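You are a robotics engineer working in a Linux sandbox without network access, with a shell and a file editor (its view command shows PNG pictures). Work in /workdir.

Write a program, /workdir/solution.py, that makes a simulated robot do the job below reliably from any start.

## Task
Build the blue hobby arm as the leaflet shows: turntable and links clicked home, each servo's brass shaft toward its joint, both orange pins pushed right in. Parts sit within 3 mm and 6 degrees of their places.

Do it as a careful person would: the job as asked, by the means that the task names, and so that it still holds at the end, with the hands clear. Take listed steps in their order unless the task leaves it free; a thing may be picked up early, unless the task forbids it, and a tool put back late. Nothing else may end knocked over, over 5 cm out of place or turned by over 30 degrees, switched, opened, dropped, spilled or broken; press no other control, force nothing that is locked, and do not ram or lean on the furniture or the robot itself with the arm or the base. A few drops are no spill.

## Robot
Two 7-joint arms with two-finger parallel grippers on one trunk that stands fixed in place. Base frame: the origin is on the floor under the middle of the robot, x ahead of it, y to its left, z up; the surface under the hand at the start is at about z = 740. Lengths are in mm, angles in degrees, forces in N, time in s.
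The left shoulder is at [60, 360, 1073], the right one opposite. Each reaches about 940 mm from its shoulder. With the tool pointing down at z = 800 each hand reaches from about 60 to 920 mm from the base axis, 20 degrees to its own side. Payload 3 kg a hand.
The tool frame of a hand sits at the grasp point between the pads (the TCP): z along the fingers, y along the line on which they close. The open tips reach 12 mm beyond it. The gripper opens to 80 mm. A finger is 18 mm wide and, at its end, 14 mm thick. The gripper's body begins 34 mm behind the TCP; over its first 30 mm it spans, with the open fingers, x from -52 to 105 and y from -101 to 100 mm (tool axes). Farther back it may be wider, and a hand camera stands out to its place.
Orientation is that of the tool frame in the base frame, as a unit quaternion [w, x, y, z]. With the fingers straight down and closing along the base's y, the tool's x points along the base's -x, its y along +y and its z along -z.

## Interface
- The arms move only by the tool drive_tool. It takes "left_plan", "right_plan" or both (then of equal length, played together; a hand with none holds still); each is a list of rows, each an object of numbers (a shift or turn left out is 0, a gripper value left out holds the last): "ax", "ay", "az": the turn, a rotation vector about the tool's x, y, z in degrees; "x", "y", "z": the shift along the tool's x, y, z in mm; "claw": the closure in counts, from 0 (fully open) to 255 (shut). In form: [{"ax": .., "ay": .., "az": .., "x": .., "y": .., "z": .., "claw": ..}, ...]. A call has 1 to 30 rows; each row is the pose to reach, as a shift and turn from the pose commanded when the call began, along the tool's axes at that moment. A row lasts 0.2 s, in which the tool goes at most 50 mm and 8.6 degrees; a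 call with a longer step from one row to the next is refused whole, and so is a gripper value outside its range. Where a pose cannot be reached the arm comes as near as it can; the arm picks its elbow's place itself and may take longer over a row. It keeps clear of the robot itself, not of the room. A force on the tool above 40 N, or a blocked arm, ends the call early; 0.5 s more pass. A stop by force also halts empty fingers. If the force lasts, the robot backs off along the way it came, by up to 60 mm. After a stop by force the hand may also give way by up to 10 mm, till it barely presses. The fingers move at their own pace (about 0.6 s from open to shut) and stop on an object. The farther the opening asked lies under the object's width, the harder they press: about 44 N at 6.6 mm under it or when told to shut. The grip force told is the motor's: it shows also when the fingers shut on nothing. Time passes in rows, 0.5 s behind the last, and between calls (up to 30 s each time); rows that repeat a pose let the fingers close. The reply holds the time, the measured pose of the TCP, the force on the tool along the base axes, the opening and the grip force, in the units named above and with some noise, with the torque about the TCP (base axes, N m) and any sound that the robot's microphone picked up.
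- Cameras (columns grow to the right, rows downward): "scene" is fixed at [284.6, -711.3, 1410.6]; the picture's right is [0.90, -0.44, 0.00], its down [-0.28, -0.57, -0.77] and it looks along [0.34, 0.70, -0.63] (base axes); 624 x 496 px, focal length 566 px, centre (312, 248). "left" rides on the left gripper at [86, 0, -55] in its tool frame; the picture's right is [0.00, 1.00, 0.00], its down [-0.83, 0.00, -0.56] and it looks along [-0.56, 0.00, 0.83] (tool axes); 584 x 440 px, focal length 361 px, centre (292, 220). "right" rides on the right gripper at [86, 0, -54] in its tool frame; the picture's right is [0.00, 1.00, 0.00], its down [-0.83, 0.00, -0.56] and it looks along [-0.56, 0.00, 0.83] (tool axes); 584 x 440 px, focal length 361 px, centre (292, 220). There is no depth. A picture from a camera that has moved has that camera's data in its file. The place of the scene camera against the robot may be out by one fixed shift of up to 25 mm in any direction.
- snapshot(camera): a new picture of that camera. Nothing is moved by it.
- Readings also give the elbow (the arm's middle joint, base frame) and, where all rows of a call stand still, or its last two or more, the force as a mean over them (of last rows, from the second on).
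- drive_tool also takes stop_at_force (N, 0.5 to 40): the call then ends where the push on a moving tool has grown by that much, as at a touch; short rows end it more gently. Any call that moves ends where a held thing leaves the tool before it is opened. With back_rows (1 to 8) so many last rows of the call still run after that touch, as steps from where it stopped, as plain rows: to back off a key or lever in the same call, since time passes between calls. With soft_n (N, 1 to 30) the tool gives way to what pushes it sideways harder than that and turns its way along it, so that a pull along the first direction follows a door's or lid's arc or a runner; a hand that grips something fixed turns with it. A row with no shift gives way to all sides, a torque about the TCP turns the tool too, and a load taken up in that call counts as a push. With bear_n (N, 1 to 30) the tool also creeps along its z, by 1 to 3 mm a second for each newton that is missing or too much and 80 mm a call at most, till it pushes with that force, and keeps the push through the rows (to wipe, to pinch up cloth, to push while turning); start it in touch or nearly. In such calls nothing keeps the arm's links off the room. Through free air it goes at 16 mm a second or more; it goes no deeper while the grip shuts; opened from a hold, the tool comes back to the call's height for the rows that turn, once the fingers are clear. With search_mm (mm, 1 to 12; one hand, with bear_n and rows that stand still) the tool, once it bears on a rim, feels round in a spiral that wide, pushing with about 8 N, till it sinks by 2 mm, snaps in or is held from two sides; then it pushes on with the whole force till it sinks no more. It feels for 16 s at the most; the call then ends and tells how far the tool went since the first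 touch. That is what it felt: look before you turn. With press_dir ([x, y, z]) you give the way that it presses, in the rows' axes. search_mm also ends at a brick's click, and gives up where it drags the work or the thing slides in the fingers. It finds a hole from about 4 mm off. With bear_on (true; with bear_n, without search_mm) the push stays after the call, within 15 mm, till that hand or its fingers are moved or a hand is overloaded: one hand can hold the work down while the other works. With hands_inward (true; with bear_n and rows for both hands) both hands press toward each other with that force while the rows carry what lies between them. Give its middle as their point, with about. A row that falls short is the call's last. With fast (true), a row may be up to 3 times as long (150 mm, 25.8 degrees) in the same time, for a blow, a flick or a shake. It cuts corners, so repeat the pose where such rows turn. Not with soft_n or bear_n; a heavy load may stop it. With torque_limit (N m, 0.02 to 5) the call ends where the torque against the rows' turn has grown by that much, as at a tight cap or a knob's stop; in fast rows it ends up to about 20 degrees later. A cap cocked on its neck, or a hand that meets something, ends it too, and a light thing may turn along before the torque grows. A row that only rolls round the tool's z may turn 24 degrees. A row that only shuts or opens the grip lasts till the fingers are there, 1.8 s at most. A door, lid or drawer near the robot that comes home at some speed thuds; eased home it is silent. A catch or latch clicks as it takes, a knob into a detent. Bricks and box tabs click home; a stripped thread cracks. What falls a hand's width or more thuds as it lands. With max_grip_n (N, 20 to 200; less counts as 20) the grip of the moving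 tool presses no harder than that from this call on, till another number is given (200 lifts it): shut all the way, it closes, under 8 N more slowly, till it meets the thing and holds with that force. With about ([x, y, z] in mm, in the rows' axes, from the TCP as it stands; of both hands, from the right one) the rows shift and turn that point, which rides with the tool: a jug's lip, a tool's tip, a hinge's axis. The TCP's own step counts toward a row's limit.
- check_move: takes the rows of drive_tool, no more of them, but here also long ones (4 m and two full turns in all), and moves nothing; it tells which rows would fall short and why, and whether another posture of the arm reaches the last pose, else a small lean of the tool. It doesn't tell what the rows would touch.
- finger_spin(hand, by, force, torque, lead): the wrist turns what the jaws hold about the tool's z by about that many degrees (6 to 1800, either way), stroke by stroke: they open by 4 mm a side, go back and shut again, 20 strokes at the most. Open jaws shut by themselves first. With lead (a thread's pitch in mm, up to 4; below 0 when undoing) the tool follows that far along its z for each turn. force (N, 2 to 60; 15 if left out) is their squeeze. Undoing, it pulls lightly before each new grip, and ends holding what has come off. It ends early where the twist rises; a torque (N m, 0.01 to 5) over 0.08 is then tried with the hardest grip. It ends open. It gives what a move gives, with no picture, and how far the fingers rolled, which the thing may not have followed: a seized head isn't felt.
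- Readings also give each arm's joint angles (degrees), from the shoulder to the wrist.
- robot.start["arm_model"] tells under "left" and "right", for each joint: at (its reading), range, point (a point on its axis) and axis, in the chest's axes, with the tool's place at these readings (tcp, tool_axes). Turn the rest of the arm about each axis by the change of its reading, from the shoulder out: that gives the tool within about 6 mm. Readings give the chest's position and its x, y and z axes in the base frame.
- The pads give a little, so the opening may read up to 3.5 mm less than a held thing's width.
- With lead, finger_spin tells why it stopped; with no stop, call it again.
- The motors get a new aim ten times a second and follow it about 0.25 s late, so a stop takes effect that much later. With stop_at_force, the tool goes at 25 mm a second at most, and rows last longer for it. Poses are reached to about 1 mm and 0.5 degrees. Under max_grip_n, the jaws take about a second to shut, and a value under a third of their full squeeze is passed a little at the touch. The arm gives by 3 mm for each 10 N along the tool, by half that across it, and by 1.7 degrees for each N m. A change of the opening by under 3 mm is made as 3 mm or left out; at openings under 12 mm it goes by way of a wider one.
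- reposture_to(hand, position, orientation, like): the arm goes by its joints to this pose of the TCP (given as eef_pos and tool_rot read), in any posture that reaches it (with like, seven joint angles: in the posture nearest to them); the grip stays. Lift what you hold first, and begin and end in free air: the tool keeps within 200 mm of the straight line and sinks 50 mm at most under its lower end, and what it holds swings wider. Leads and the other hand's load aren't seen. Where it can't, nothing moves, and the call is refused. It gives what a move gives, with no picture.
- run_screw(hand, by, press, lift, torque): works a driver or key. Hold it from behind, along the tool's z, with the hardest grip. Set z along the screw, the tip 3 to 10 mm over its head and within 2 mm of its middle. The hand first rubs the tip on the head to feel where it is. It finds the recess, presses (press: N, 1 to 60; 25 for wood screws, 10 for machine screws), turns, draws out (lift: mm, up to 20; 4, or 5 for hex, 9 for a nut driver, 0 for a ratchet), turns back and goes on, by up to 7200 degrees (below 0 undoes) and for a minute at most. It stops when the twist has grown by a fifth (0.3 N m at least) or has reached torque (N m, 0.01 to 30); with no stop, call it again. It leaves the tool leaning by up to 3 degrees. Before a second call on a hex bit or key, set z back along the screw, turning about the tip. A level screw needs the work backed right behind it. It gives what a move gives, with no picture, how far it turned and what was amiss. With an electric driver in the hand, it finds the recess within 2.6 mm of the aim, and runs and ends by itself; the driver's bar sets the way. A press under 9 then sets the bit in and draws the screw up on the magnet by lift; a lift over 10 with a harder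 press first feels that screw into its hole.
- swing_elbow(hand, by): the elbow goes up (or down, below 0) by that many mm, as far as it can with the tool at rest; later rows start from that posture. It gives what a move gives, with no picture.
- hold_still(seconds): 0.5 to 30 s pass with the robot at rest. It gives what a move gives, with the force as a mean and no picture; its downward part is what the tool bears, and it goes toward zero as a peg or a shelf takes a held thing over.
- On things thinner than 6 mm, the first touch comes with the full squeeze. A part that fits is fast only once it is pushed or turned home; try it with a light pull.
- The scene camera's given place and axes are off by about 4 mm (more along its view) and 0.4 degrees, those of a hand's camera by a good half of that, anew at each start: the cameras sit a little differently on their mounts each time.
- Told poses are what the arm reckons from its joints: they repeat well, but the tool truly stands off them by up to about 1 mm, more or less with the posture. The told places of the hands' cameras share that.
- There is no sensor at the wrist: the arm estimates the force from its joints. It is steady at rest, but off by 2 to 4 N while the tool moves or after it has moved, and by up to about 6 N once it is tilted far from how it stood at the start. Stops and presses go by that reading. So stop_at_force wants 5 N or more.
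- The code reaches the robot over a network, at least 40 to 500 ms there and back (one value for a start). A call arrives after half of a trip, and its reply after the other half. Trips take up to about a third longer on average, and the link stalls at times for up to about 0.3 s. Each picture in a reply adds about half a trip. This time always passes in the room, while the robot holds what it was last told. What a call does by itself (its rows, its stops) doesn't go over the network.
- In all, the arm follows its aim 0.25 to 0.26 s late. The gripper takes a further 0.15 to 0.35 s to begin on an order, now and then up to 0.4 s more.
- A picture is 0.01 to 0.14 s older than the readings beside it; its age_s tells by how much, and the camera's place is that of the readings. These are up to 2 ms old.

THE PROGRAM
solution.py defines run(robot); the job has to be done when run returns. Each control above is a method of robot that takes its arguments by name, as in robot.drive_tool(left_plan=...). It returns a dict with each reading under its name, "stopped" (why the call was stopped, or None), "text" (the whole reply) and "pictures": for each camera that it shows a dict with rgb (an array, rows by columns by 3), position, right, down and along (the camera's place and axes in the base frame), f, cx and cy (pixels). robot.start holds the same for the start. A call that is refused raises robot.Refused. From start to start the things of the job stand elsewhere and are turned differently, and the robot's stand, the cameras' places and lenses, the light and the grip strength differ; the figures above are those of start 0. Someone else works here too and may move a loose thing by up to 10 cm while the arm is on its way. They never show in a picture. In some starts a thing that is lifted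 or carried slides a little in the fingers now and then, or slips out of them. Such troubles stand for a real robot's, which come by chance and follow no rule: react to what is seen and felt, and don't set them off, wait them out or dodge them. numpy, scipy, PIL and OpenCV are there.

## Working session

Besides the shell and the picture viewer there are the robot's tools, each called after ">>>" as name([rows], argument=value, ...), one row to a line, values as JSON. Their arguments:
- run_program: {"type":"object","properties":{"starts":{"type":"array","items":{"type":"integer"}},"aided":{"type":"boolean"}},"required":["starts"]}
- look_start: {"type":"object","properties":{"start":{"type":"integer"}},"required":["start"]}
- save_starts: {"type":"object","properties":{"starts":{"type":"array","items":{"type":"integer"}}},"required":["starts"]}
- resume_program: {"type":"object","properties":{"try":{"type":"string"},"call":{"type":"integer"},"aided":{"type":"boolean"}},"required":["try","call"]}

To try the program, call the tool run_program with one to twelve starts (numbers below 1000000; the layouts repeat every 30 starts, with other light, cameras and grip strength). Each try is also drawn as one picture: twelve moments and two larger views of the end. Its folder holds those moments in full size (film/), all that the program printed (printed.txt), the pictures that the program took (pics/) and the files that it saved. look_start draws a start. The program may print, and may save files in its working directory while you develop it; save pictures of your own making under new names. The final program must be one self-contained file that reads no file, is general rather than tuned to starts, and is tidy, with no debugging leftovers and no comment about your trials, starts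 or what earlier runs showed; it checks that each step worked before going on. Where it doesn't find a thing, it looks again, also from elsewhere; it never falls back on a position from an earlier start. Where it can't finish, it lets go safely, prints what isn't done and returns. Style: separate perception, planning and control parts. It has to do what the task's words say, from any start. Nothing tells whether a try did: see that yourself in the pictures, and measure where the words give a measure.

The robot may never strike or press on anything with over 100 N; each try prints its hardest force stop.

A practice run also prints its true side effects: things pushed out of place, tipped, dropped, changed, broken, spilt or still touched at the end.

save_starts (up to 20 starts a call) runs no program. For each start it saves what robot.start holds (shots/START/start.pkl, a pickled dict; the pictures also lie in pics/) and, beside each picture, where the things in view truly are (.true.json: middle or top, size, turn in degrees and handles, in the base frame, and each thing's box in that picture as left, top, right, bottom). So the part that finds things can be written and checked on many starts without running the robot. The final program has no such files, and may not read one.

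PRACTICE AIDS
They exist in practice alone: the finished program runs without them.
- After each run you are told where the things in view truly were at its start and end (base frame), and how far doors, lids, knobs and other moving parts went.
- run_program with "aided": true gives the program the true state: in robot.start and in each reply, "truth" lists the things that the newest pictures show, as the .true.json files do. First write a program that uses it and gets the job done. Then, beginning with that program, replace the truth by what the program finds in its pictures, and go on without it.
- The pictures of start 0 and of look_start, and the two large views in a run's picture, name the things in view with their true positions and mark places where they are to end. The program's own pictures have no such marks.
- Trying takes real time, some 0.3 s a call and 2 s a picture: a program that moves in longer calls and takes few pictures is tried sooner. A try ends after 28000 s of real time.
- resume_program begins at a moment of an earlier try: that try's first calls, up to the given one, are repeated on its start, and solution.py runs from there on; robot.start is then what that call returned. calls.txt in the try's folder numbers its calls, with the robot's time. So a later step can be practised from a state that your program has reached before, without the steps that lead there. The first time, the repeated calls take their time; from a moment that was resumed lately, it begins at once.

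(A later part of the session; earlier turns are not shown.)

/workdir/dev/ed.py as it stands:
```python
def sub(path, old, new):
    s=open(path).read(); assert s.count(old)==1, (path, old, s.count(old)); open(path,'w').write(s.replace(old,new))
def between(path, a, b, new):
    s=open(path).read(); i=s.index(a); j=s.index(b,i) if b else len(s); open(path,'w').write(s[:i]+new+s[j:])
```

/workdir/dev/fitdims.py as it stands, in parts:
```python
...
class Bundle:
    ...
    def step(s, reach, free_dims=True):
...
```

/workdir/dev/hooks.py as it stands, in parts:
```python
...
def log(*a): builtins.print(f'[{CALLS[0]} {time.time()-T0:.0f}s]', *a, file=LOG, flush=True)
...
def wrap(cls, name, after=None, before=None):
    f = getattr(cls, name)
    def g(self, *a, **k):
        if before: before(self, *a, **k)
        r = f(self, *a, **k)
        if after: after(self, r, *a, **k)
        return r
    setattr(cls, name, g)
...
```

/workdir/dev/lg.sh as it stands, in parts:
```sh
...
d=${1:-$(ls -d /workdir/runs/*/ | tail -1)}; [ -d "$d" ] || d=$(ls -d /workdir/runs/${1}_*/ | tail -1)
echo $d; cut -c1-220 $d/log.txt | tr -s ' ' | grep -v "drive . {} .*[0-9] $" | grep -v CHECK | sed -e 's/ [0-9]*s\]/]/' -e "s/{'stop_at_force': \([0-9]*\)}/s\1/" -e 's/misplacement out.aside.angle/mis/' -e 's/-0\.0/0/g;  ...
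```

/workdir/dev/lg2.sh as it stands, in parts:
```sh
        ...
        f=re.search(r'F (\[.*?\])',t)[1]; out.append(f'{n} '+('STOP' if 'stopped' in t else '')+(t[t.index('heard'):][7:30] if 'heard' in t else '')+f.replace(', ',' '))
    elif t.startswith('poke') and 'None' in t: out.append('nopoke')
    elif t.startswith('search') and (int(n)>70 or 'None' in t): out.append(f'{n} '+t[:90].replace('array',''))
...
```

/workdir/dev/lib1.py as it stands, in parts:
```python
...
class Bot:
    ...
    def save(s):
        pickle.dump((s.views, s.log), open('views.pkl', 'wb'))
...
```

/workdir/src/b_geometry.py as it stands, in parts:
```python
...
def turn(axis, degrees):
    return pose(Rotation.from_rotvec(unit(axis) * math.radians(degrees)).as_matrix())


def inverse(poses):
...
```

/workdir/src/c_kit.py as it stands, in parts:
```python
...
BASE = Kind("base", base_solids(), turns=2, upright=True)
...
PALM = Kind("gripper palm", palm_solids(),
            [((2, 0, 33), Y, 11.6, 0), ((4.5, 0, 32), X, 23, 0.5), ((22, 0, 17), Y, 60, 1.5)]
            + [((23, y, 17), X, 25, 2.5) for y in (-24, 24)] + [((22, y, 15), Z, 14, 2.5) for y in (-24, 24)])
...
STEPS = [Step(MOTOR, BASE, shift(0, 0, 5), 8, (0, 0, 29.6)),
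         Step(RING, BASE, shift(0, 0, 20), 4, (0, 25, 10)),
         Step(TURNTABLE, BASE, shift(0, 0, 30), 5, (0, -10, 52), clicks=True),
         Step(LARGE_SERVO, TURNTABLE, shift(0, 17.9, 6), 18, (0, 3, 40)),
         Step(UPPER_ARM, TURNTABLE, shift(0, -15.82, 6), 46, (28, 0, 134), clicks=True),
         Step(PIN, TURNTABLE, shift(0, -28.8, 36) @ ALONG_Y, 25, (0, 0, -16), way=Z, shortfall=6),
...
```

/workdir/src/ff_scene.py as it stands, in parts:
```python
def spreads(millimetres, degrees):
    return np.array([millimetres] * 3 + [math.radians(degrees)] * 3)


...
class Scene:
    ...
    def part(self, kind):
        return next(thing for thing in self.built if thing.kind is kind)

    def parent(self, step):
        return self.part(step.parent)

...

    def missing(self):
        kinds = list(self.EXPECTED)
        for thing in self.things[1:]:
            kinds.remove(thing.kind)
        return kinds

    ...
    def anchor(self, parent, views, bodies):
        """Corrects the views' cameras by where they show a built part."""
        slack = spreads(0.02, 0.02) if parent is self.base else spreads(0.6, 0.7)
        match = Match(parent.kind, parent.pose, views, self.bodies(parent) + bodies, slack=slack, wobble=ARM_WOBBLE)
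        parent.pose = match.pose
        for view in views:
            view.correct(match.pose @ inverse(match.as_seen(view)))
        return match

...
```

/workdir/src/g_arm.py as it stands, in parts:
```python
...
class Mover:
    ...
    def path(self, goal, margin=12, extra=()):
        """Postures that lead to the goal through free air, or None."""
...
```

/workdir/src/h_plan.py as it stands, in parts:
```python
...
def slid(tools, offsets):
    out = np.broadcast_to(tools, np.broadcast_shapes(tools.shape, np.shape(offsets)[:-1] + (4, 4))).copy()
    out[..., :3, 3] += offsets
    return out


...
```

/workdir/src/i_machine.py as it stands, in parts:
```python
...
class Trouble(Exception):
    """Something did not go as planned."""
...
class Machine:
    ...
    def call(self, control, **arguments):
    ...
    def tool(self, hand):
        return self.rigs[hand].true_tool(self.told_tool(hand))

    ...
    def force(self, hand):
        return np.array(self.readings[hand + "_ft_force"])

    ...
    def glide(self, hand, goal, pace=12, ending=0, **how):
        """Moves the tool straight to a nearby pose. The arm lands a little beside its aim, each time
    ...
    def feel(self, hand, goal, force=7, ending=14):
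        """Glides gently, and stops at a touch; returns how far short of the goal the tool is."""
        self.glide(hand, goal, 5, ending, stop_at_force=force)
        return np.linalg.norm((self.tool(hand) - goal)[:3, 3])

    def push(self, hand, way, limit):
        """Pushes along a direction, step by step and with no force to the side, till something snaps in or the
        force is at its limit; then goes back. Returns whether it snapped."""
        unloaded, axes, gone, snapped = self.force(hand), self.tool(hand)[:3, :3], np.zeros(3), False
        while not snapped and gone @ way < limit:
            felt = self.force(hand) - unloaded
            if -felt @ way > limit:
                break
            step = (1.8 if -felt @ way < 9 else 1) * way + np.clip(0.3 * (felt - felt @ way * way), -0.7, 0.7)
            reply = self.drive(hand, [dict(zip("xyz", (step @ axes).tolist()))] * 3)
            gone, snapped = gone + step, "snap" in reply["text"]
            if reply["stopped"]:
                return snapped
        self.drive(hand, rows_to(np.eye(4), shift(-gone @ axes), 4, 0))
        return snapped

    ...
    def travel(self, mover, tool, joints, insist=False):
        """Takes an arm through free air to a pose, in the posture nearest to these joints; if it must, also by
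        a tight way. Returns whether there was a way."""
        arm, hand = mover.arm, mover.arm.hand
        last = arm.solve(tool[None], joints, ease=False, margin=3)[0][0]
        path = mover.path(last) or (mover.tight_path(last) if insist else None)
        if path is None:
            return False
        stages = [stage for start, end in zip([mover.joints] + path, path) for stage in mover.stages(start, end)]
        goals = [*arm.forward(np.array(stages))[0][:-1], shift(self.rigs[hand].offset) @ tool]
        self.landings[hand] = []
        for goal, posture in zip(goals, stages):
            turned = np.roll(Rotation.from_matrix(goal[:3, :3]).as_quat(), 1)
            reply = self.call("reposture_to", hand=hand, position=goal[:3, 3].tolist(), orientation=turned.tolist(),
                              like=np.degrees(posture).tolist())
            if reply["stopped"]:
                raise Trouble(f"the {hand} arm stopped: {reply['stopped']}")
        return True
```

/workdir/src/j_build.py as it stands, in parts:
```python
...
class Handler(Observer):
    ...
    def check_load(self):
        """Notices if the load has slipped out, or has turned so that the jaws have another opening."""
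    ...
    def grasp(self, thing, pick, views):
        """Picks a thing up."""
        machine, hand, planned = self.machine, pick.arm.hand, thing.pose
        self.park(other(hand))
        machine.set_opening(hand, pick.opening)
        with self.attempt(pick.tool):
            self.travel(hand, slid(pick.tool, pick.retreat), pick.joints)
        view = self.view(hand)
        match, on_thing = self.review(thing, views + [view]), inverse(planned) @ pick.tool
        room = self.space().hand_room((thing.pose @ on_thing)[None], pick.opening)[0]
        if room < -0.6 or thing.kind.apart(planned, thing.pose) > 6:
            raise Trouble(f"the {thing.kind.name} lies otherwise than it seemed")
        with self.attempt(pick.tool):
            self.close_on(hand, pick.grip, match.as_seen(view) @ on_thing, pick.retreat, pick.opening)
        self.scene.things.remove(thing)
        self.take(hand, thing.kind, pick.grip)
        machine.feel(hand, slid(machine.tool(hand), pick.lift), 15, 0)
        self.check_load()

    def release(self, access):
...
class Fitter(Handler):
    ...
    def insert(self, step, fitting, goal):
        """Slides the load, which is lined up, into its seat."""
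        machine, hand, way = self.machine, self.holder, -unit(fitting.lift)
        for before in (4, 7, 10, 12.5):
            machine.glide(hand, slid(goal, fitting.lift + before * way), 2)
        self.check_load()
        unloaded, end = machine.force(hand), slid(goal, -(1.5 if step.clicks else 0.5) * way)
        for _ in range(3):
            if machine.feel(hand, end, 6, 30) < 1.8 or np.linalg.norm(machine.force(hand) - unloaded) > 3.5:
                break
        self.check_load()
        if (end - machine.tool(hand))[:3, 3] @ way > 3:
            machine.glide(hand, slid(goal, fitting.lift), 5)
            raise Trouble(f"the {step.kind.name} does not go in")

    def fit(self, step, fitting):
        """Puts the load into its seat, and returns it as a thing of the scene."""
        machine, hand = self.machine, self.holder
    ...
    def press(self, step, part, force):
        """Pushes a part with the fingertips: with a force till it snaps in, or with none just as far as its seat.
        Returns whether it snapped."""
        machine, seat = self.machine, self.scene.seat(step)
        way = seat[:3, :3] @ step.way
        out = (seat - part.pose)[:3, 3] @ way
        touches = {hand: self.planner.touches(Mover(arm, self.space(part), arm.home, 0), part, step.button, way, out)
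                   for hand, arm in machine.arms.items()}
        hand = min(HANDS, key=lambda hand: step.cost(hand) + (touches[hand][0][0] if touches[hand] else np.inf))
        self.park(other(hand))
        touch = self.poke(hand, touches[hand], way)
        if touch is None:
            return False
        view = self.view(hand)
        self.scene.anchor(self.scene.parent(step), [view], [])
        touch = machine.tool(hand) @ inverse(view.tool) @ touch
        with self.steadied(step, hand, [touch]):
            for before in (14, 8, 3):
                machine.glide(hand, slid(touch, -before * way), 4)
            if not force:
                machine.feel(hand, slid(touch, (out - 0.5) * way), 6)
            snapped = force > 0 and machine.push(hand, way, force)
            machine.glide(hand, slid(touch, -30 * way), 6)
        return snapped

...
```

```bash
cd /workdir && python3 - <<'EOF'
import sys; sys.path.insert(0,'dev')
from ed import *
# refusals count as "no way"
sub('src/i_machine.py','''            reply = self.call("reposture_to", hand=hand, position=goal[:3, 3].tolist(), orientation=turned.tolist(),
                              like=np.degrees(posture).tolist())
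            if reply["stopped"]:''','''            try:
                reply = self.call("reposture_to", hand=hand, position=goal[:3, 3].tolist(),
                                  orientation=turned.tolist(), like=np.degrees(posture).tolist())
            except Trouble:
                return False
            if reply["stopped"]:''')
sub('src/i_machine.py','''    def push(self, hand, way, limit):''','''    def ease_in(self, hand, goal):
        """Feels toward a pose with a light force, and again for as long as that brings the tool on."""
        before, short = np.inf, self.feel(hand, goal, 6, 30)
        while 1.8 < short < before - 1:
            before, short = short, self.feel(hand, goal, 7, 30)

    def push(self, hand, way, limit):''')
between('src/j_build.py','''        unloaded, end = machine.force(hand), slid(goal''','''        self.check_load()
        if (end - machine''','''        end = slid(goal, -(1.5 if step.clicks else 0.5) * way)
        machine.ease_in(hand, end)
''')
sub('src/j_build.py','''                machine.feel(hand, slid(touch, (out - 0.5) * way), 6)''','''                machine.ease_in(hand, slid(touch, (out - 0.5) * way))''')
sub('src/j_build.py','''            raise Trouble(f"the {step.kind.name} does not go in")
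''','''            raise Trouble(f"the {step.kind.name} does not go in")
        if step.parent is PALM:
            machine.glide(hand, self.scene.straightening(PALM) @ machine.tool(hand), 0.5)
''')
sub('src/ff_scene.py','''    def missing(self):''','''    def straightening(self, kind):
        """The move that takes back the turn which a built part has within the play of its socket."""
        seat = self.seat(next(step for step in STEPS if step.kind is kind))
        x, y = (inverse(seat) @ self.part(kind).pose)[:2, 0]
        return seat @ turn(Z, -math.degrees(math.atan2(y, x))) @ inverse(seat)

    def missing(self):''')
sub('src/ff_scene.py','''        slack = spreads(0.02, 0.02) if parent is self.base else spreads(0.6, 0.7)
''','''        slack = spreads(*{BASE: (0.02, 0.02), PALM: (0.6, 2)}.get(parent.kind, (0.6, 0.7)))
''')
EOF
cat >> dev/hooks.py <<'EOF'
wrap(Scene, 'straightening', lambda self, m, kind: log('straighten', round(math.degrees(math.atan2(m[1, 0], m[0, 0])), 1)))
EOF
sed -i "s/elif t.startswith('poke') and/elif t.startswith('straighten'): out.append(t)\n    elif t.startswith('poke') and/" dev/lg2.sh
dev/mk.sh "MAX_TROUBLES=10"
```

```text
2754 solution.py
```

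>>> run_program(starts=[1,4,5,7])

```text
start 1: the program ran to its end; ended at 1774 s after 720 calls; force stops 0; side effects: none; picture: runs/034_start1/film.png
truly, at the start (base frame, mm): base motor middle [589.0, 139.0, 755.0], turned -72.0 degrees; ring bearing middle [572.0, 19.0, 745.0], turned -91.0 degrees; large servo middle [655.0, 98.0, 760.0], turned -98.0 degrees; small servo middle [603.0, 83.0, 752.0], turned 142.0 degrees; gripper palm middle [511.0, -91.0, 756.0], turned 98.0 degrees; gripper finger middle [666.0, -104.0, 749.0], turned 16.0 degrees; gripper finger middle [404.0, -48.0, 749.0], turned 37.0 degrees; joint pin middle [584.0, -61.0, 748.0], turned -95.0 degrees; joint pin middle [655.0, -176.0, 748.0], turned -100.0 degrees; turntable middle [792.0, 206.0, 766.0], turned -138.0 degrees; upper arm link middle [729.0, 10.0, 756.0], turned -147.0 degrees; forearm link middle [752.0, -129.0, 754.0], turned -77.0 degrees; finger stand middle [615.0, -255.0, 747.0], turned -90.0 degrees; target cup middle [595.0, -410.0, 762.0], turned 90.0 degrees; link stand middle [777.0, -148.0, 753.0], turned -90.0 degrees; target cup middle [705.0, -410.0, 762.0], turned 90.0 degrees
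truly, at the end (base frame, mm): ring bearing middle [670.0, 15.0, 765.0], turned -109.0 degrees; large servo middle [688.0, 15.0, 796.0], turned -90.0 degrees; small servo middle [682.0, -13.0, 887.0], turned -90.0 degrees; gripper palm middle [654.0, -106.0, 908.0], turned -90.0 degrees; gripper finger middle [631.0, -131.0, 914.0], turned -91.0 degrees; gripper finger middle [676.0, -131.0, 914.0], turned -90.0 degrees; joint pin middle [645.0, 15.0, 806.0], turned -92.0 degrees; joint pin middle [645.0, -13.0, 894.0], turned -89.0 degrees; turntable middle [670.0, 15.0, 796.0], turned -90.0 degrees; upper arm link middle [669.0, -2.0, 843.0], turned -90.0 degrees; forearm link middle [654.0, -60.0, 884.0], turned -90.0 degrees; white spares box inner wall middle [511.0, 660.0, 741.0], turned to -0.0 degrees (shut 90.0, open 0.0); white spares box wall top middle [540.0, 660.0, 741.0], turned to -0.0 degrees (shut 90.0, open 0.0)
truly, parts that move: white spares box right front ear turns from 90 (shut) to 0 (open) degrees: -0 at the start, -0 to -0 on the way, -0 at the end; white spares box right side turns from 90 (shut) to 0 (open) degrees: -0 at the start, -0 to -0 on the way, -0 at the end; white spares box inner wall turns from 90 (shut) to 0 (open) degrees: -0 at the start, -0 to -0 on the way, -0 at the end; white spares box right back ear turns from 90 (shut) to 0 (open) degrees: 0 at the start, 0 to 0 on the way, 0 at the end; white spares box wall top turns from 90 (shut) to 0 (open) degrees: -0 at the start, -0 to -0 on the way, -0 at the end
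720 calls 1106s; lay large servo; lay upper arm; lay joint pin; lay small servo; lay gripper finger; handover; 718:The arm is built.

start 4: the program ran to its end; ended at 1491 s after 709 calls; force stops 0; side effects: none; picture: runs/034_start4/film.png
truly, at the start (base frame, mm): base motor middle [457.0, 134.0, 755.0], turned -14.0 degrees; ring bearing middle [546.0, 30.0, 745.0], turned -95.0 degrees; large servo middle [825.0, 50.0, 760.0], turned -12.0 degrees; small servo middle [595.0, -117.0, 752.0], turned 142.0 degrees; gripper palm middle [839.0, -407.0, 756.0], turned -51.0 degrees; gripper finger middle [653.0, -213.0, 749.0], turned 51.0 degrees; gripper finger middle [642.0, -155.0, 749.0], turned -165.0 degrees; joint pin middle [561.0, -64.0, 748.0], turned -122.0 degrees; joint pin middle [530.0, -186.0, 748.0], turned -64.0 degrees; turntable middle [673.0, 97.0, 766.0], turned 168.0 degrees; upper arm link middle [781.0, -90.0, 768.0], turned 173.0 degrees; forearm link middle [735.0, -221.0, 752.0], turned 19.0 degrees; screw pack middle [605.0, 395.0, 748.0], turned -98.0 degrees; finger stand middle [615.0, -305.0, 747.0], turned -90.0 degrees; grease tin middle [725.0, 400.0, 748.0], turned -80.0 degrees; white spares box right front ear middle [569.0, 503.0, 741.0], turned to -0.0 degrees (shut 90.0, open 0.0)
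truly, at the end (base frame, mm): small servo middle [682.0, -63.0, 887.0], turned -90.0 degrees; gripper palm middle [655.0, -157.0, 908.0], turned -89.0 degrees; gripper finger middle [633.0, -182.0, 914.0], turned -89.0 degrees; gripper finger middle [676.0, -182.0, 914.0], turned -90.0 degrees; joint pin middle [645.0, -63.0, 894.0], turned -90.0 degrees; upper arm link middle [669.0, -52.0, 843.0], turned -90.0 degrees; forearm link middle [654.0, -110.0, 884.0], turned -90.0 degrees
truly, parts that move: white spares box right front ear turns from 90 (shut) to 0 (open) degrees: -0 at the start, -0 to -0 on the way, -0 at the end; white spares box inner wall turns from 90 (shut) to 0 (open) degrees: -0 at the start, -0 to -0 on the way, -0 at the end; white spares box wall top turns from 90 (shut) to 0 (open) degrees: -0 at the start, -0 to -0 on the way, -0 at the end; white spares box right side turns from 90 (shut) to 0 (open) degrees: -0 at the start, -0 to -0 on the way, -0 at the end; white spares box right back ear turns from 90 (shut) to 0 (open) degrees: 0 at the start, 0 to 0 on the way, 0 at the end; white spares box front wall turns from 90 (shut) to 0 (open) degrees: -0 at the start, -0 to -0 on the way, -0 at the end
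709 calls 1032s; lay upper arm; lay small servo; lay gripper finger; lay gripper finger; lay large servo; handover; 707:The arm is built.

start 5: the program ran to its end; ended at 1881 s after 862 calls; force stops 0; side effects: none; picture: runs/034_start5/film.png
truly, at the start (base frame, mm): base motor middle [523.0, 123.0, 755.0], turned 157.0 degrees; ring bearing middle [319.0, 92.0, 745.0], turned 97.0 degrees; large servo middle [733.0, 96.0, 760.0], turned 118.0 degrees; small servo middle [634.0, -138.0, 752.0], turned 44.0 degrees; gripper palm middle [406.0, 40.0, 756.0], turned 169.0 degrees; gripper finger middle [615.0, -84.0, 749.0], turned 164.0 degrees; gripper finger middle [492.0, -320.0, 749.0], turned -63.0 degrees; joint pin middle [506.0, -50.0, 748.0], turned -120.0 degrees; joint pin middle [511.0, -120.0, 748.0], turned -57.0 degrees; turntable middle [693.0, 207.0, 766.0], turned 73.0 degrees; upper arm link middle [751.0, -18.0, 759.0], turned -54.0 degrees; forearm link middle [744.0, -259.0, 753.0], turned -178.0 degrees; finger stand middle [565.0, -255.0, 747.0], turned -90.0 degrees; target cup middle [545.0, -410.0, 762.0], turned 90.0 degrees; target cup middle [655.0, -410.0, 762.0], turned 90.0 degrees; screw pack middle [555.0, 445.0, 748.0], turned -98.0 degrees
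truly, at the end (base frame, mm): large servo middle [638.0, 16.0, 796.0], turned -90.0 degrees; small servo middle [632.0, -13.0, 887.0], turned -90.0 degrees; gripper palm middle [604.0, -106.0, 909.0], turned -90.0 degrees; gripper finger middle [582.0, -131.0, 916.0], turned -90.0 degrees; gripper finger middle [625.0, -131.0, 916.0], turned -90.0 degrees; joint pin middle [595.0, 15.0, 806.0], turned -92.0 degrees; joint pin middle [590.0, -13.0, 894.0], turned -93.0 degrees; turntable middle [620.0, 15.0, 796.0], turned -90.0 degrees; upper arm link middle [619.0, -2.0, 843.0], turned -90.0 degrees; forearm link middle [604.0, -60.0, 885.0], turned -90.0 degrees; white spares box right front ear middle [519.0, 553.0, 741.0], turned to -0.0 degrees (shut 90.0, open 0.0); target cup middle [545.0, -490.0, 762.0], turned 90.0 degrees
truly, parts that move: white spares box right front ear turns from 90 (shut) to 0 (open) degrees: -0 at the start, -0 to -0 on the way, -0 at the end; white spares box right side turns from 90 (shut) to 0 (open) degrees: -0 at the start, -0 to -0 on the way, -0 at the end; white spares box inner wall turns from 90 (shut) to 0 (open) degrees: -0 at the start, -0 to -0 on the way, -0 at the end; white spares box right back ear turns from 90 (shut) to 0 (open) degrees: 0 at the start, 0 to 0 on the way, 0 at the end; white spares box wall top turns from 90 (shut) to 0 (open) degrees: -0 at the start, -0 to -0 on the way, -0 at the end; white spares box front wall turns from 90 (shut) to 0 (open) degrees: -0 at the start, -0 to -0 on the way, -0 at the end; white spares box right lid wing turns from 90 (shut) to 0 (open) degrees: 0 at the start, 0 to 0 on the way, 0 at the end
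862 calls 1280s; lay small servo; lay gripper finger; 103:the base motor slipped out.; handover; handover; 520:the right arm stopped: stopped (right hand): the held thing left the tool; the commanded pose is now the measured one.; 520:the small servo slipped out.; 632:the gripper finger does not go in.; RECLICK; 715:the gripper finger is not home.; 717:the gripper finger is not where it was.; handover; 860:The arm is built.

start 7: the program ran to its end; ended at 1456 s after 640 calls; force stops 0; side effects: none; picture: runs/034_start7/film.png
truly, at the start (base frame, mm): base motor middle [564.0, 94.0, 755.0], turned -171.0 degrees; ring bearing middle [458.0, 114.0, 745.0], turned 63.0 degrees; large servo middle [813.0, 170.0, 760.0], turned -130.0 degrees; small servo middle [518.0, -44.0, 752.0], turned -45.0 degrees; gripper palm middle [725.0, -190.0, 756.0], turned 91.0 degrees; gripper finger middle [605.0, 199.0, 749.0], turned 69.0 degrees; gripper finger middle [437.0, -46.0, 749.0], turned -94.0 degrees; joint pin middle [501.0, 17.0, 748.0], turned -98.0 degrees; joint pin middle [697.0, -6.0, 748.0], turned -101.0 degrees; turntable middle [712.0, 233.0, 766.0], turned -115.0 degrees; upper arm link middle [783.0, 81.0, 762.0], turned 163.0 degrees; forearm link middle [810.0, -41.0, 752.0], turned 6.0 degrees; finger stand middle [615.0, -155.0, 747.0], turned -90.0 degrees; screw pack middle [605.0, 545.0, 748.0], turned -98.0 degrees; target cup middle [595.0, -310.0, 762.0], turned 90.0 degrees; target cup middle [705.0, -310.0, 762.0], turned 90.0 degrees
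truly, at the end (base frame, mm): large servo middle [688.0, 115.0, 796.0], turned -90.0 degrees; small servo middle [683.0, 87.0, 887.0], turned -90.0 degrees; gripper palm middle [655.0, -6.0, 908.0], turned -87.0 degrees; gripper finger middle [678.0, -31.0, 914.0], turned -86.0 degrees; gripper finger middle [633.0, -33.0, 914.0], turned -90.0 degrees; joint pin middle [645.0, 114.0, 806.0], turned -91.0 degrees; joint pin middle [645.0, 86.0, 894.0], turned -89.0 degrees; turntable middle [670.0, 115.0, 796.0], turned -90.0 degrees; upper arm link middle [669.0, 98.0, 843.0], turned -90.0 degrees; forearm link middle [654.0, 39.0, 884.0], turned -90.0 degrees
truly, parts that move: white spares box right front ear turns from 90 (shut) to 0 (open) degrees: -0 at the start, -0 to -0 on the way, -0 at the end; white spares box right side turns from 90 (shut) to 0 (open) degrees: -0 at the start, -0 to -0 on the way, -0 at the end
640 calls 980s; lay upper arm; lay joint pin; handover; 639:The arm is built.
```

```bash
cd /workdir; dev/lg2.sh 034_start5; dev/lg2.sh 034_start7 | tail -5
```

```text
/workdir/runs/034_start5
65 base [619.86 15.9 740. ] good 0.6006071758919606 missing [] views 26 | 65 crowded ['small servo', 'gripper finger'] 
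67 GRAS small servo r20 | 74 LAY DOWN | 76 STOP[-0.3 -0.4 0.7] 
80 GRAS gripper finger r8 | 87 LAY DOWN | (-5.5 145.2 0.6) 
96 GRAS base motor l1 | 103 STOP[0.3 -0.6 0.1] | 103 !! the base motor slipped out. | 109 search base motor (([-102., 86., 3.]), ([-0.01, -0.01, 1. ])) | (-5.1 133.9 1.0) 
111 GRAS base motor l1 | 118 FIT base motor l0 | (23.8 1.0 1.0) | (-0.1 0.6 0.3) | (-20.2 310.7 0.2) 
139 GRAS ring bearing r0 | 149 FIT ring bearing r0 | (18.9 1.2 0.3) | (-0.1 0.9 0.1) | (-29.7 205.1 163.3) 
171 GRAS turntable l0 | 178 FIT turntable l0 | (19.2 0.1 0.3) | (1.5 0.3 0.2) | press | 217 snap[-0.3 -0.4 20.5] | (0.3 0.1 0.2) | (-36.6 127.0 152.4) 
226 GRAS large servo l0 | 233 FIT large servo l0 | (32.6 0.8 1.4) | (0.1 0.8 0.3) | (-85.0 133.4 158.5) 
256 GRAS upper arm r4 | 263 HAND  l0 | 274 FIT upper arm l0 | (59.9 0.6 0.5) | (0.9 0.4 0.4) | press | 314 snap[-2.0 3.6 21.7] | (-0.2 0.2 0.3) | (89.8 87.1 30.3) 
325 GRAS joint pin l15 | 335 FIT joint pin l47 | (33.8 1.2 0.6) | (7.0 1.3 3.5) | press | (0.4 0.7 2.9) | (-130.2 242.5 120.1) 
386 GRAS forearm r4 | 393 HAND  l20 | 403 FIT forearm l20 | (60.0 0.3 0.7) | nopoke | (1.3 0.6 0.6) | press | 441 snap[-3.9 -1.1 14.1] | (0.1 0.4 1.3) | (85.0 181.5 33.0) 
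453 GRAS joint pin r0 | 461 FIT joint pin r0 | (34.1 0.3 1.0) | (7.1 1.1 3.1) | press | (0.4 0.5 2.9) | (-135.2 246.5 150.3) 
512 GRAS small servo r0 | 519 FIT small servo r0 | 520 STOPthud|stopped (right han[-0.8 0.3 1.7] | 520 !! the right arm stopped: stopped (right hand): the held thing left the tool; the commanded p | 520 !! the small servo slipped out. | 529 search small servo (([-135., -78., 1.]), ([-0. , 0.01, 1. ])) | (-135.3 154.9 108.5) 
532 GRAS small servo r20 | 540 FIT small servo r20 | (35.6 0.5 0.4) | (-0.2 0.6 1.1) | (-154.2 246.8 103.0) 
570 GRAS gripper palm r14 | 580 FIT gripper palm r1 | (28.3 1.8 0.6) | (0.1 0.9 1.1) | (-162.4 235.4 27.5) 
607 GRAS gripper finger r12 | 614 FIT gripper finger r1 | (24.8 1.3 1.9) | 629 STOPpop|stopped in row 6 (r[-1.4 0.0 0.0] | 630 STOPpop, snap|stopped in ro[-1.1 -0.3 0.5] | 631 pop[-1.2 -0.4 -0.3] | 632 !! the gripper finger does not go in. | 632 FIT gripper finger r1 | 640 anchor gripper palm sup 0.27 [0.26, 0.29] like 0.59 n 946 wob [0.0, 0. | (25.2 1.8 0.8) | 650 STOP[-2.4 -0.9 3.1] | straighten -0.4 | 654 thud[-1.0 -0.3 0.1] | 656 CLICK AGAIN | press | nopoke | press | 661 anchor turntable sup 0.55 [0.55] like 1.00 n 89 wob [0.6] [-0.3, -0.1, | press | 702 snap[-0.4 1.7 19.6] | 711 anchor gripper palm sup 0.42 [0.44, 0.41] like 0.77 n 977 wob [0.5, 0. | 711 NOT SEEN IN SEAT | 715 NOT SEEN IN SEAT | 715 !! the gripper finger is not home. | 717 review gripper finger None [0.0, -0.0, 0.0, 0.0, 0.0, 0.0] | 717 !! the gripper finger is not where it was. | 723 search gripper finger None | 757 search gripper finger (([ -24., -325., 1.]), ([ 0., 0., -1.])) | (-161.6 182.1 179.4) 
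760 GRAS gripper finger r10 | 767 HAND  l0 | 779 FIT gripper finger l0 | (23.0 0.9 2.5) | (24.6 0.1 0.5) | nopoke | straighten 1.0 | (0.2 0.2 0.7) | (-166.3 350.2 31.4) 
808 GRAS gripper finger r12 | 817 FIT gripper finger r0 | (24.1 0.8 0.9) | straighten 1.4 | 843 anchor gripper palm sup 0.54 [0.53, 0.54] like 0.67 n 821 wob [0.2, 0. | (0.2 0.6 0.9) | (0.6 0.7 3.1) | (-0.5 0.6 4.6) | 860 PRINT The arm is built.
429 GRAS joint pin r0 | 439 FIT joint pin r0 | (33.3 0.4 1.3) | 454 STOP[-1.1 -1.8 3.9] | (6.9 0.6 4.0) | press | 469 anchor upper arm sup 0.41 [0.41] like 0.87 n 280 wob [0.2] [0.0, 0.1,  | (0.3 0.6 2.7) | (-134.8 210.7 45.5) 
491 GRAS small servo r0 | 498 FIT small servo r0 | (36.4 0.5 0.4) | nopoke | (0.2 0.6 0.9) | (-151.9 196.1 179.6) 
522 GRAS gripper palm r15 | 529 FIT gripper palm r0 | (29.9 1.6 0.5) | (0.1 0.3 0.3) | (-165.3 240.9 160.1) 
557 GRAS gripper finger r2 | 567 FIT gripper finger r10 | (25.0 1.4 1.8) | straighten -0.2 | (0.5 0.5 1.9) | (-165.4 194.5 12.0) 
597 GRAS gripper finger r12 | 604 FIT gripper finger r1 | (24.6 0.5 1.3) | straighten 1.2 | 628 anchor gripper palm sup 0.57 [0.6, 0.53] like 0.66 n 812 wob [0.3, 0.4 | (0.1 0.8 2.7) | (0.4 0.8 3.2) | (0.5 0.5 3.2) | 639 PRINT The arm is built.
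```

```bash
cd /workdir && awk -F'[][ ]' '$2>=600 && $2<=862' runs/034_start5/log.txt | cut -c1-200 | tr -s ' ' | sed -e 's/ [0-9]*s\]/]/' | awk -F'[][ ]' '($2>=612 && $2<=715) || $2>=835' | grep -v CHECK | sed -e "s/{'stop_at_force': \([0-9]*\)}/s\1/" -e 's/misplacement out.aside.angle/mis/' -e 's/-0\.0/0/g; s/0\.0\b/0/g; s/, / /g' | cut -c1-170; ls runs/034_start5/*.jpg | tail -22 | xargs -n1 basename | tr '\n' ' '
```

```text
[612] drive r s7 [487.5 -311.7 763.0] F [-1.3 -0.6 0] w 25.8 
[613] drive r {} [487.5 -311.7 763.0] F [-1.3 -0.6 0] w 12.2 
[614] drive r s15 [487.2 -311.8 822.5] F [-1.4 0.7 -0.2] w 12.2 
[614] FIT gripper finger right grip [10. 0. 24.] w13 tilt 1 open 27 cost 1.2+1.0 at [ 628.2 -119. 925. ]
[619] anchor gripper palm sup 0.63 [0.63 0.65] like 0.67 n 864 wob [0.2 0.1] [0 -0.2 -0.2 -0.2 -0.3 -0.5]
[619] in_jaws sup 0.73 [0.87 0.45] like 0.98 n 160 wob [0 0] [0.2 -0.2 0.1 0.2 1.5 0.2]
[619] mis [24.76 1.34 1.91]
[619] goal [ 627.5 -120.8 924.6]
[620] drive l {} [586.9 69.5 1034.3] F [1.3 1.1 -0.6] w 0 
[622] poke left (60 array([622.8 50.  790. ]))
[623] drive l {} [623.1 50.4 792.4] F [3.3 1.8 -1.0] w 0 
[624] drive l {'bear_n': 22} [623.7 50.2 789.5] F [-4.5 5.2 21.9] w 0 
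[625] drive r {} [627.5 -121.3 945.6] F [-2.1 -0.7 1.2] w 12.2 
[626] drive r {} [627.7 -121.6 943.0] F [-2.1 -0.3 1.6] w 12.2 
[627] drive r {} [628.0 -120.5 939.4] F [-2.2 -0.8 0.9] w 12.2 
[628] drive r {} [627.7 -121.3 936.9] F [-1.0 -0.7 0.9] w 12.2 
[629] drive r s6 [627.5 -120.9 932.6] F [-1.4 0 0] w 12.2 heard: pop|stopped in row 6 (right hand): TOUCH; the commanded pose now lies on the row's line as far alon
[630] drive r s7 [628.3 -120.5 931.6] F [-1.1 -0.3 0.5] w 12.2 heard: pop snap|stopped in row 4 (right hand): TOUCH; the commanded pose now lies on the row's line as f
[631] drive r {} [627.1 -122.1 949.1] F [-1.2 -0.4 -0.3] w 12.2 heard: pop
[632] drive l {} [622.8 51.0 818.4] F [3.1 2.4 -0.4] w 0 
[632] PRINT Trying again: the gripper finger does not go in.
[632] FIT gripper finger right grip [10. 0. 24.] w13 tilt 1 open 27 cost 1.3+1.1 at [ 628.2 -119.5 925.1]
[640] anchor gripper palm sup 0.27 [0.26 0.29] like 0.59 n 946 wob [0 0.1] [0 0 0 2.5 -0.8 0.2]
[640] in_jaws sup 0.78 [0.85 0.62] like 0.99 n 160 wob [0 0] [-0.4 0 0.3 -0.1 2.0 -0.2]
[640] mis [25.21 1.78 0.84]
[640] goal [ 627.2 -121. 924.8]
[641] drive l {} [478.6 8.6 1033.0] F [0.6 -0.4 0] w 0 
[643] poke left (60 array([622.8 50.  790. ]))
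[644] drive l {} [623.2 51.0 793.2] F [2.3 1.6 -0.5] w 0 
[645] drive l {'bear_n': 22} [623.7 50.9 789.4] F [-4.9 5.4 22.2] w 0 
[646] drive r {} [627.2 -121.4 946.3] F [-1.4 -0.1 1.1] w 12.2 
[647] drive r {} [627.9 -120.7 942.2] F [-1.6 -0.1 0.8] w 12.2 
[648] drive r {} [627.3 -121.6 939.6] F [-2.1 -0.3 0.7] w 12.2 
[649] drive r {} [627.1 -121.2 937.7] F [-1.7 -0.4 1.0] w 12.2 
[650] drive r s6 [628.2 -121.7 929.4] F [-2.4 -0.9 3.1] w 12.2 stopped in row 11 (right hand): TOUCH; the commanded pose now lies on the row's line as far along as the
[651] drive r s7 [628.0 -122.5 927.0] F [-1.2 -3.5 7.0] w 12.2 
[652] drive r s7 [628.3 -122.4 926.4] F [-0.7 -5.2 8.6] w 12.2 
[652] straighten -0.4
[653] drive r {} [627.9 -122.4 926.8] F [-1.1 -3.3 7.2] w 12.2 
[654] drive r {} [628.0 -121.4 930.1] F [-1.0 -0.3 0.1] w 27.4 heard: thud
[655] drive r s12 [626.8 -119.3 981.7] F [-1.2 0 0.1] w 27.4 
[656] drive l {} [623.0 50.5 819.6] F [1.8 1.8 -0.7] w 0 
[656] CLICK AGAIN
[656] PRESS turntable
[657] poke left None
[657] PRESS large servo
[658] drive l {} [623.0 50.6 819.5] F [1.2 1.1 -0.9] w 0 
[660] poke left (30 array([640.7 14.8 831.1]))
[661] anchor turntable sup 0.55 [0.55] like 1.00 n 89 wob [0.6] [-0.3 -0.1 0.1 0 0 0.2]
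[662] drive l {} [639.8 14.9 845.7] F [1.6 1.1 0.7] w 0 
[663] drive l {} [639.9 14.6 839.9] F [1.5 1.2 1.0] w 0 
[664] drive l {} [640.4 15.0 833.7] F [1.5 1.1 1.0] w 0 
[665] drive l {} [640.6 15.0 831.9] F [1.6 1.6 1.0] w 0 
[666] drive l {} [640.7 14.9 830.9] F [1.6 0.9 1.5] w 0 
[667] drive l {} [640.7 14.9 830.8] F [0.1 1.4 5.1] w 0 
[668] drive l {} [640.9 14.9 830.8] F [-1.2 2.0 9.0] w 0 
[669] drive l {} [640.8 15.0 830.8] F [1.0 0.7 11.9] w 0 
[670] drive l {} [640.8 14.9 830.8] F [0.3 0.9 13.9] w 0 
[671] drive l {} [640.8 14.9 830.8] F [1.6 1.4 15.4] w 0 
[672] drive l {} [640.8 14.9 830.8] F [0.8 1.7 17.5] w 0 
[673] drive l {} [640.8 14.9 830.8] F [-0.1 2.1 19.4] w 0 
[674] drive l {} [640.8 15.0 830.8] F [1.1 0.3 20.8] w 0 
[675] drive l {} [640.8 15.0 830.8] F [0.4 0.5 22.8] w 0 
[676] drive l {} [640.8 15.0 830.7] F [-0.5 1.0 24.8] w 0 
[677] drive l {} [640.8 15.0 830.7] F [0.9 1.4 26.3] w 0 
[678] drive l {} [640.8 15.0 830.7] F [0.1 1.6 28.3] w 0 
[679] drive l {} [640.8 15.0 830.7] F [-0.7 1.9 30.2] w 0 
[680] drive l {} [640.7 15.0 830.7] F [2.6 0.3 31.1] w 0 
[681] drive l {} [640.8 15.0 830.7] F [-0.4 0.4 33.7] w 0 
[682] drive l {} [640.1 15.0 834.1] F [1.6 1.4 -0.3] w 0 
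[683] drive l {} [640.3 14.5 861.1] F [1.9 1.1 -0.6] w 0 
[683] PRESS upper arm
[684] drive l {} [640.3 14.6 861.2] F [2.0 1.2 -0.5] w 0 
[686] poke left (0 array([604.4 -12.3 922.1]))
[687] anchor turntable sup 0.67 [0.67] like 0.92 n 441 wob [0.2] [-0.1 0 0 -0.3 0 0.1]
[688] drive l {} [604.4 -13.6 935.9] F [0.7 -0.3 0] w 0 
[689] drive l {} [605.5 -10.5 931.0] F [0.6 -0.1 -0.2] w 0 
[690] drive l {} [605.3 -11.4 925.5] F [0.4 0.2 0] w 0 
[691] drive l {} [605.5 -11.5 923.4] F [0.4 0.3 -0.2] w 0 
[692] drive l {} [605.4 -11.4 922.4] F [0.7 0.2 -0.1] w 0 
[693] drive l {} [605.6 -11.6 921.5] F [0 0.6 2.7] w 0 
[694] drive l {} [605.8 -11.8 921.4] F [-0.3 1.2 5.5] w 0 
[695] drive l {} [605.5 -11.7 921.3] F [-0.7 0.4 8.4] w 0 
[696] drive l {} [605.3 -11.9 921.2] F [-1.3 1.2 11.6] w 0 
[697] drive l {} [604.7 -11.8 921.3] F [0.1 0.3 11.5] w 0 
[698] drive l {} [604.9 -12.0 921.2] F [-1.5 1.5 13.6] w 0 
[699] drive l {} [604.6 -11.9 921.2] F [-0.1 0.8 14.8] w 0 
[700] drive l {} [604.7 -11.9 921.1] F [-1.2 0.6 16.4] w 0 
[701] drive l {} [604.2 -11.8 921.1] F [0.4 -0.3 17.7] w 0 
[702] drive l {} [604.2 -11.8 921.0] F [-0.4 1.7 19.6] w 0 heard: snap
[703] drive l {} [605.1 -11.4 925.7] F [1.0 -0.2 -0.6] w 0 
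[704] drive l {} [604.7 -11.9 952.7] F [0.9 -0.2 -1.0] w 0 
[711] anchor gripper palm sup 0.42 [0.44 0.41] like 0.77 n 977 wob [0.5 0.6] [-0.3 -0.1 0.7 -3.1 1.2 -1.3]
[711] NOT SEEN IN SEAT
[715] anchor gripper palm sup 0.65 [0.66 0.64] like 0.82 n 823 wob [0.6 0.5] [-0.6 0 0.3 0.2 -0.4 -0.1]
[715] NOT SEEN IN SEAT
[715] PRINT Trying again: the gripper finger is not home.
[835] drive r {} [581.6 -119.7 927.5] F [-1.3 -1.3 0.5] w 27.4 
[836] drive r s12 [582.0 -119.8 982.5] F [-1.7 -1.4 -0.3] w 27.4 
[837] drive l {} [622.0 50.8 818.4] F [2.2 1.7 -1.0] w 0 
[843] anchor gripper palm sup 0.54 [0.53 0.54] like 0.67 n 821 wob [0.2 0.2] [0.1 -0.1 0.2 -0.2 -0.2 0.3]
[843] mis [0.23 0.57 0.92]
[851] anchor turntable sup 0.70 [0.71 0.69] like 0.95 n 983 wob [0.3 0.2] [0.1 0.2 -0.3 0 0 -0.2]
[851] mis [0.62 0.7 3.07]
[860] anchor upper arm sup 0.72 [0.7 0.73] like 0.97 n 685 wob [0.2 0.5] [0 -0.2 -0.1 0 0 -0.1]
[860] mis [-0.47 0.62 4.56]
[860] PRINT The arm is built.
o576_review.jpg o586_jaws.jpg o605_measure.jpg o607_review.jpg o610_review.jpg o619_jaws.jpg o640_jaws.jpg o711_measure.jpg o715_measure.jpg o717_review.jpg o760_review.jpg o763_review.jpg o774_jaws.jpg o785_jaws.jpg o788_jaws.jpg o804_measure.jpg o808_review.jpg o813_review.jpg o823_jaws.jpg o843_measure.jpg o851_measure.jpg o860_measure.jpg 
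```

View /workdir/runs/034_start5/film.png

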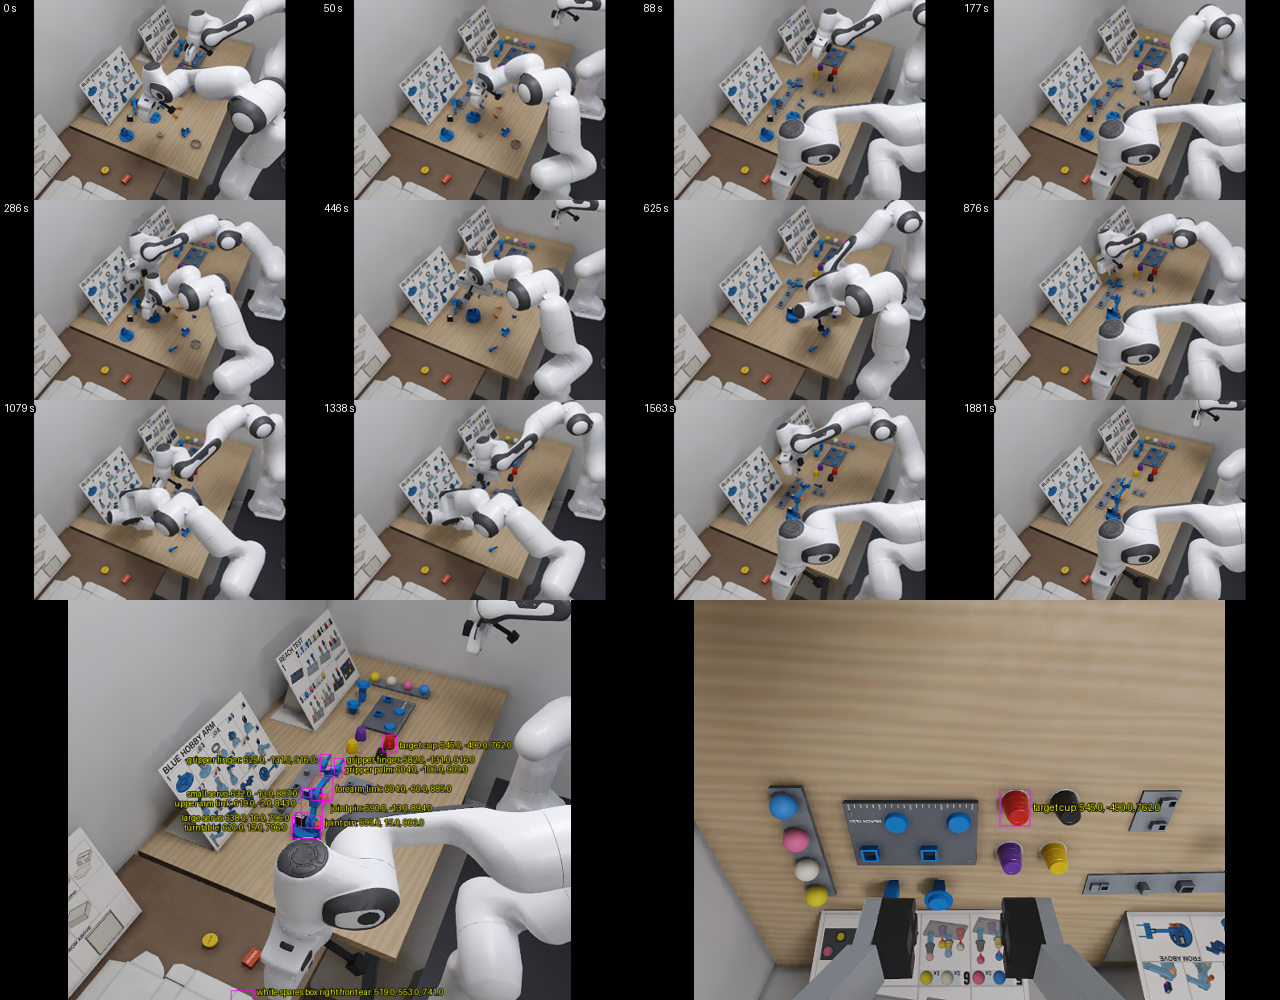

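```bash
cd /workdir && python3 -c "
from PIL import Image
ims=[Image.open(f'runs/034_start5/{n}.jpg') for n in ('o619_jaws','o860_measure')]
W=max(i.width for i in ims); o=Image.new('RGB',(W,sum(i.height for i in ims))); y=0
for i in ims: o.paste(i,(0,y)); y+=i.height
o.save('m.png')"
```

```text
(no output)
```

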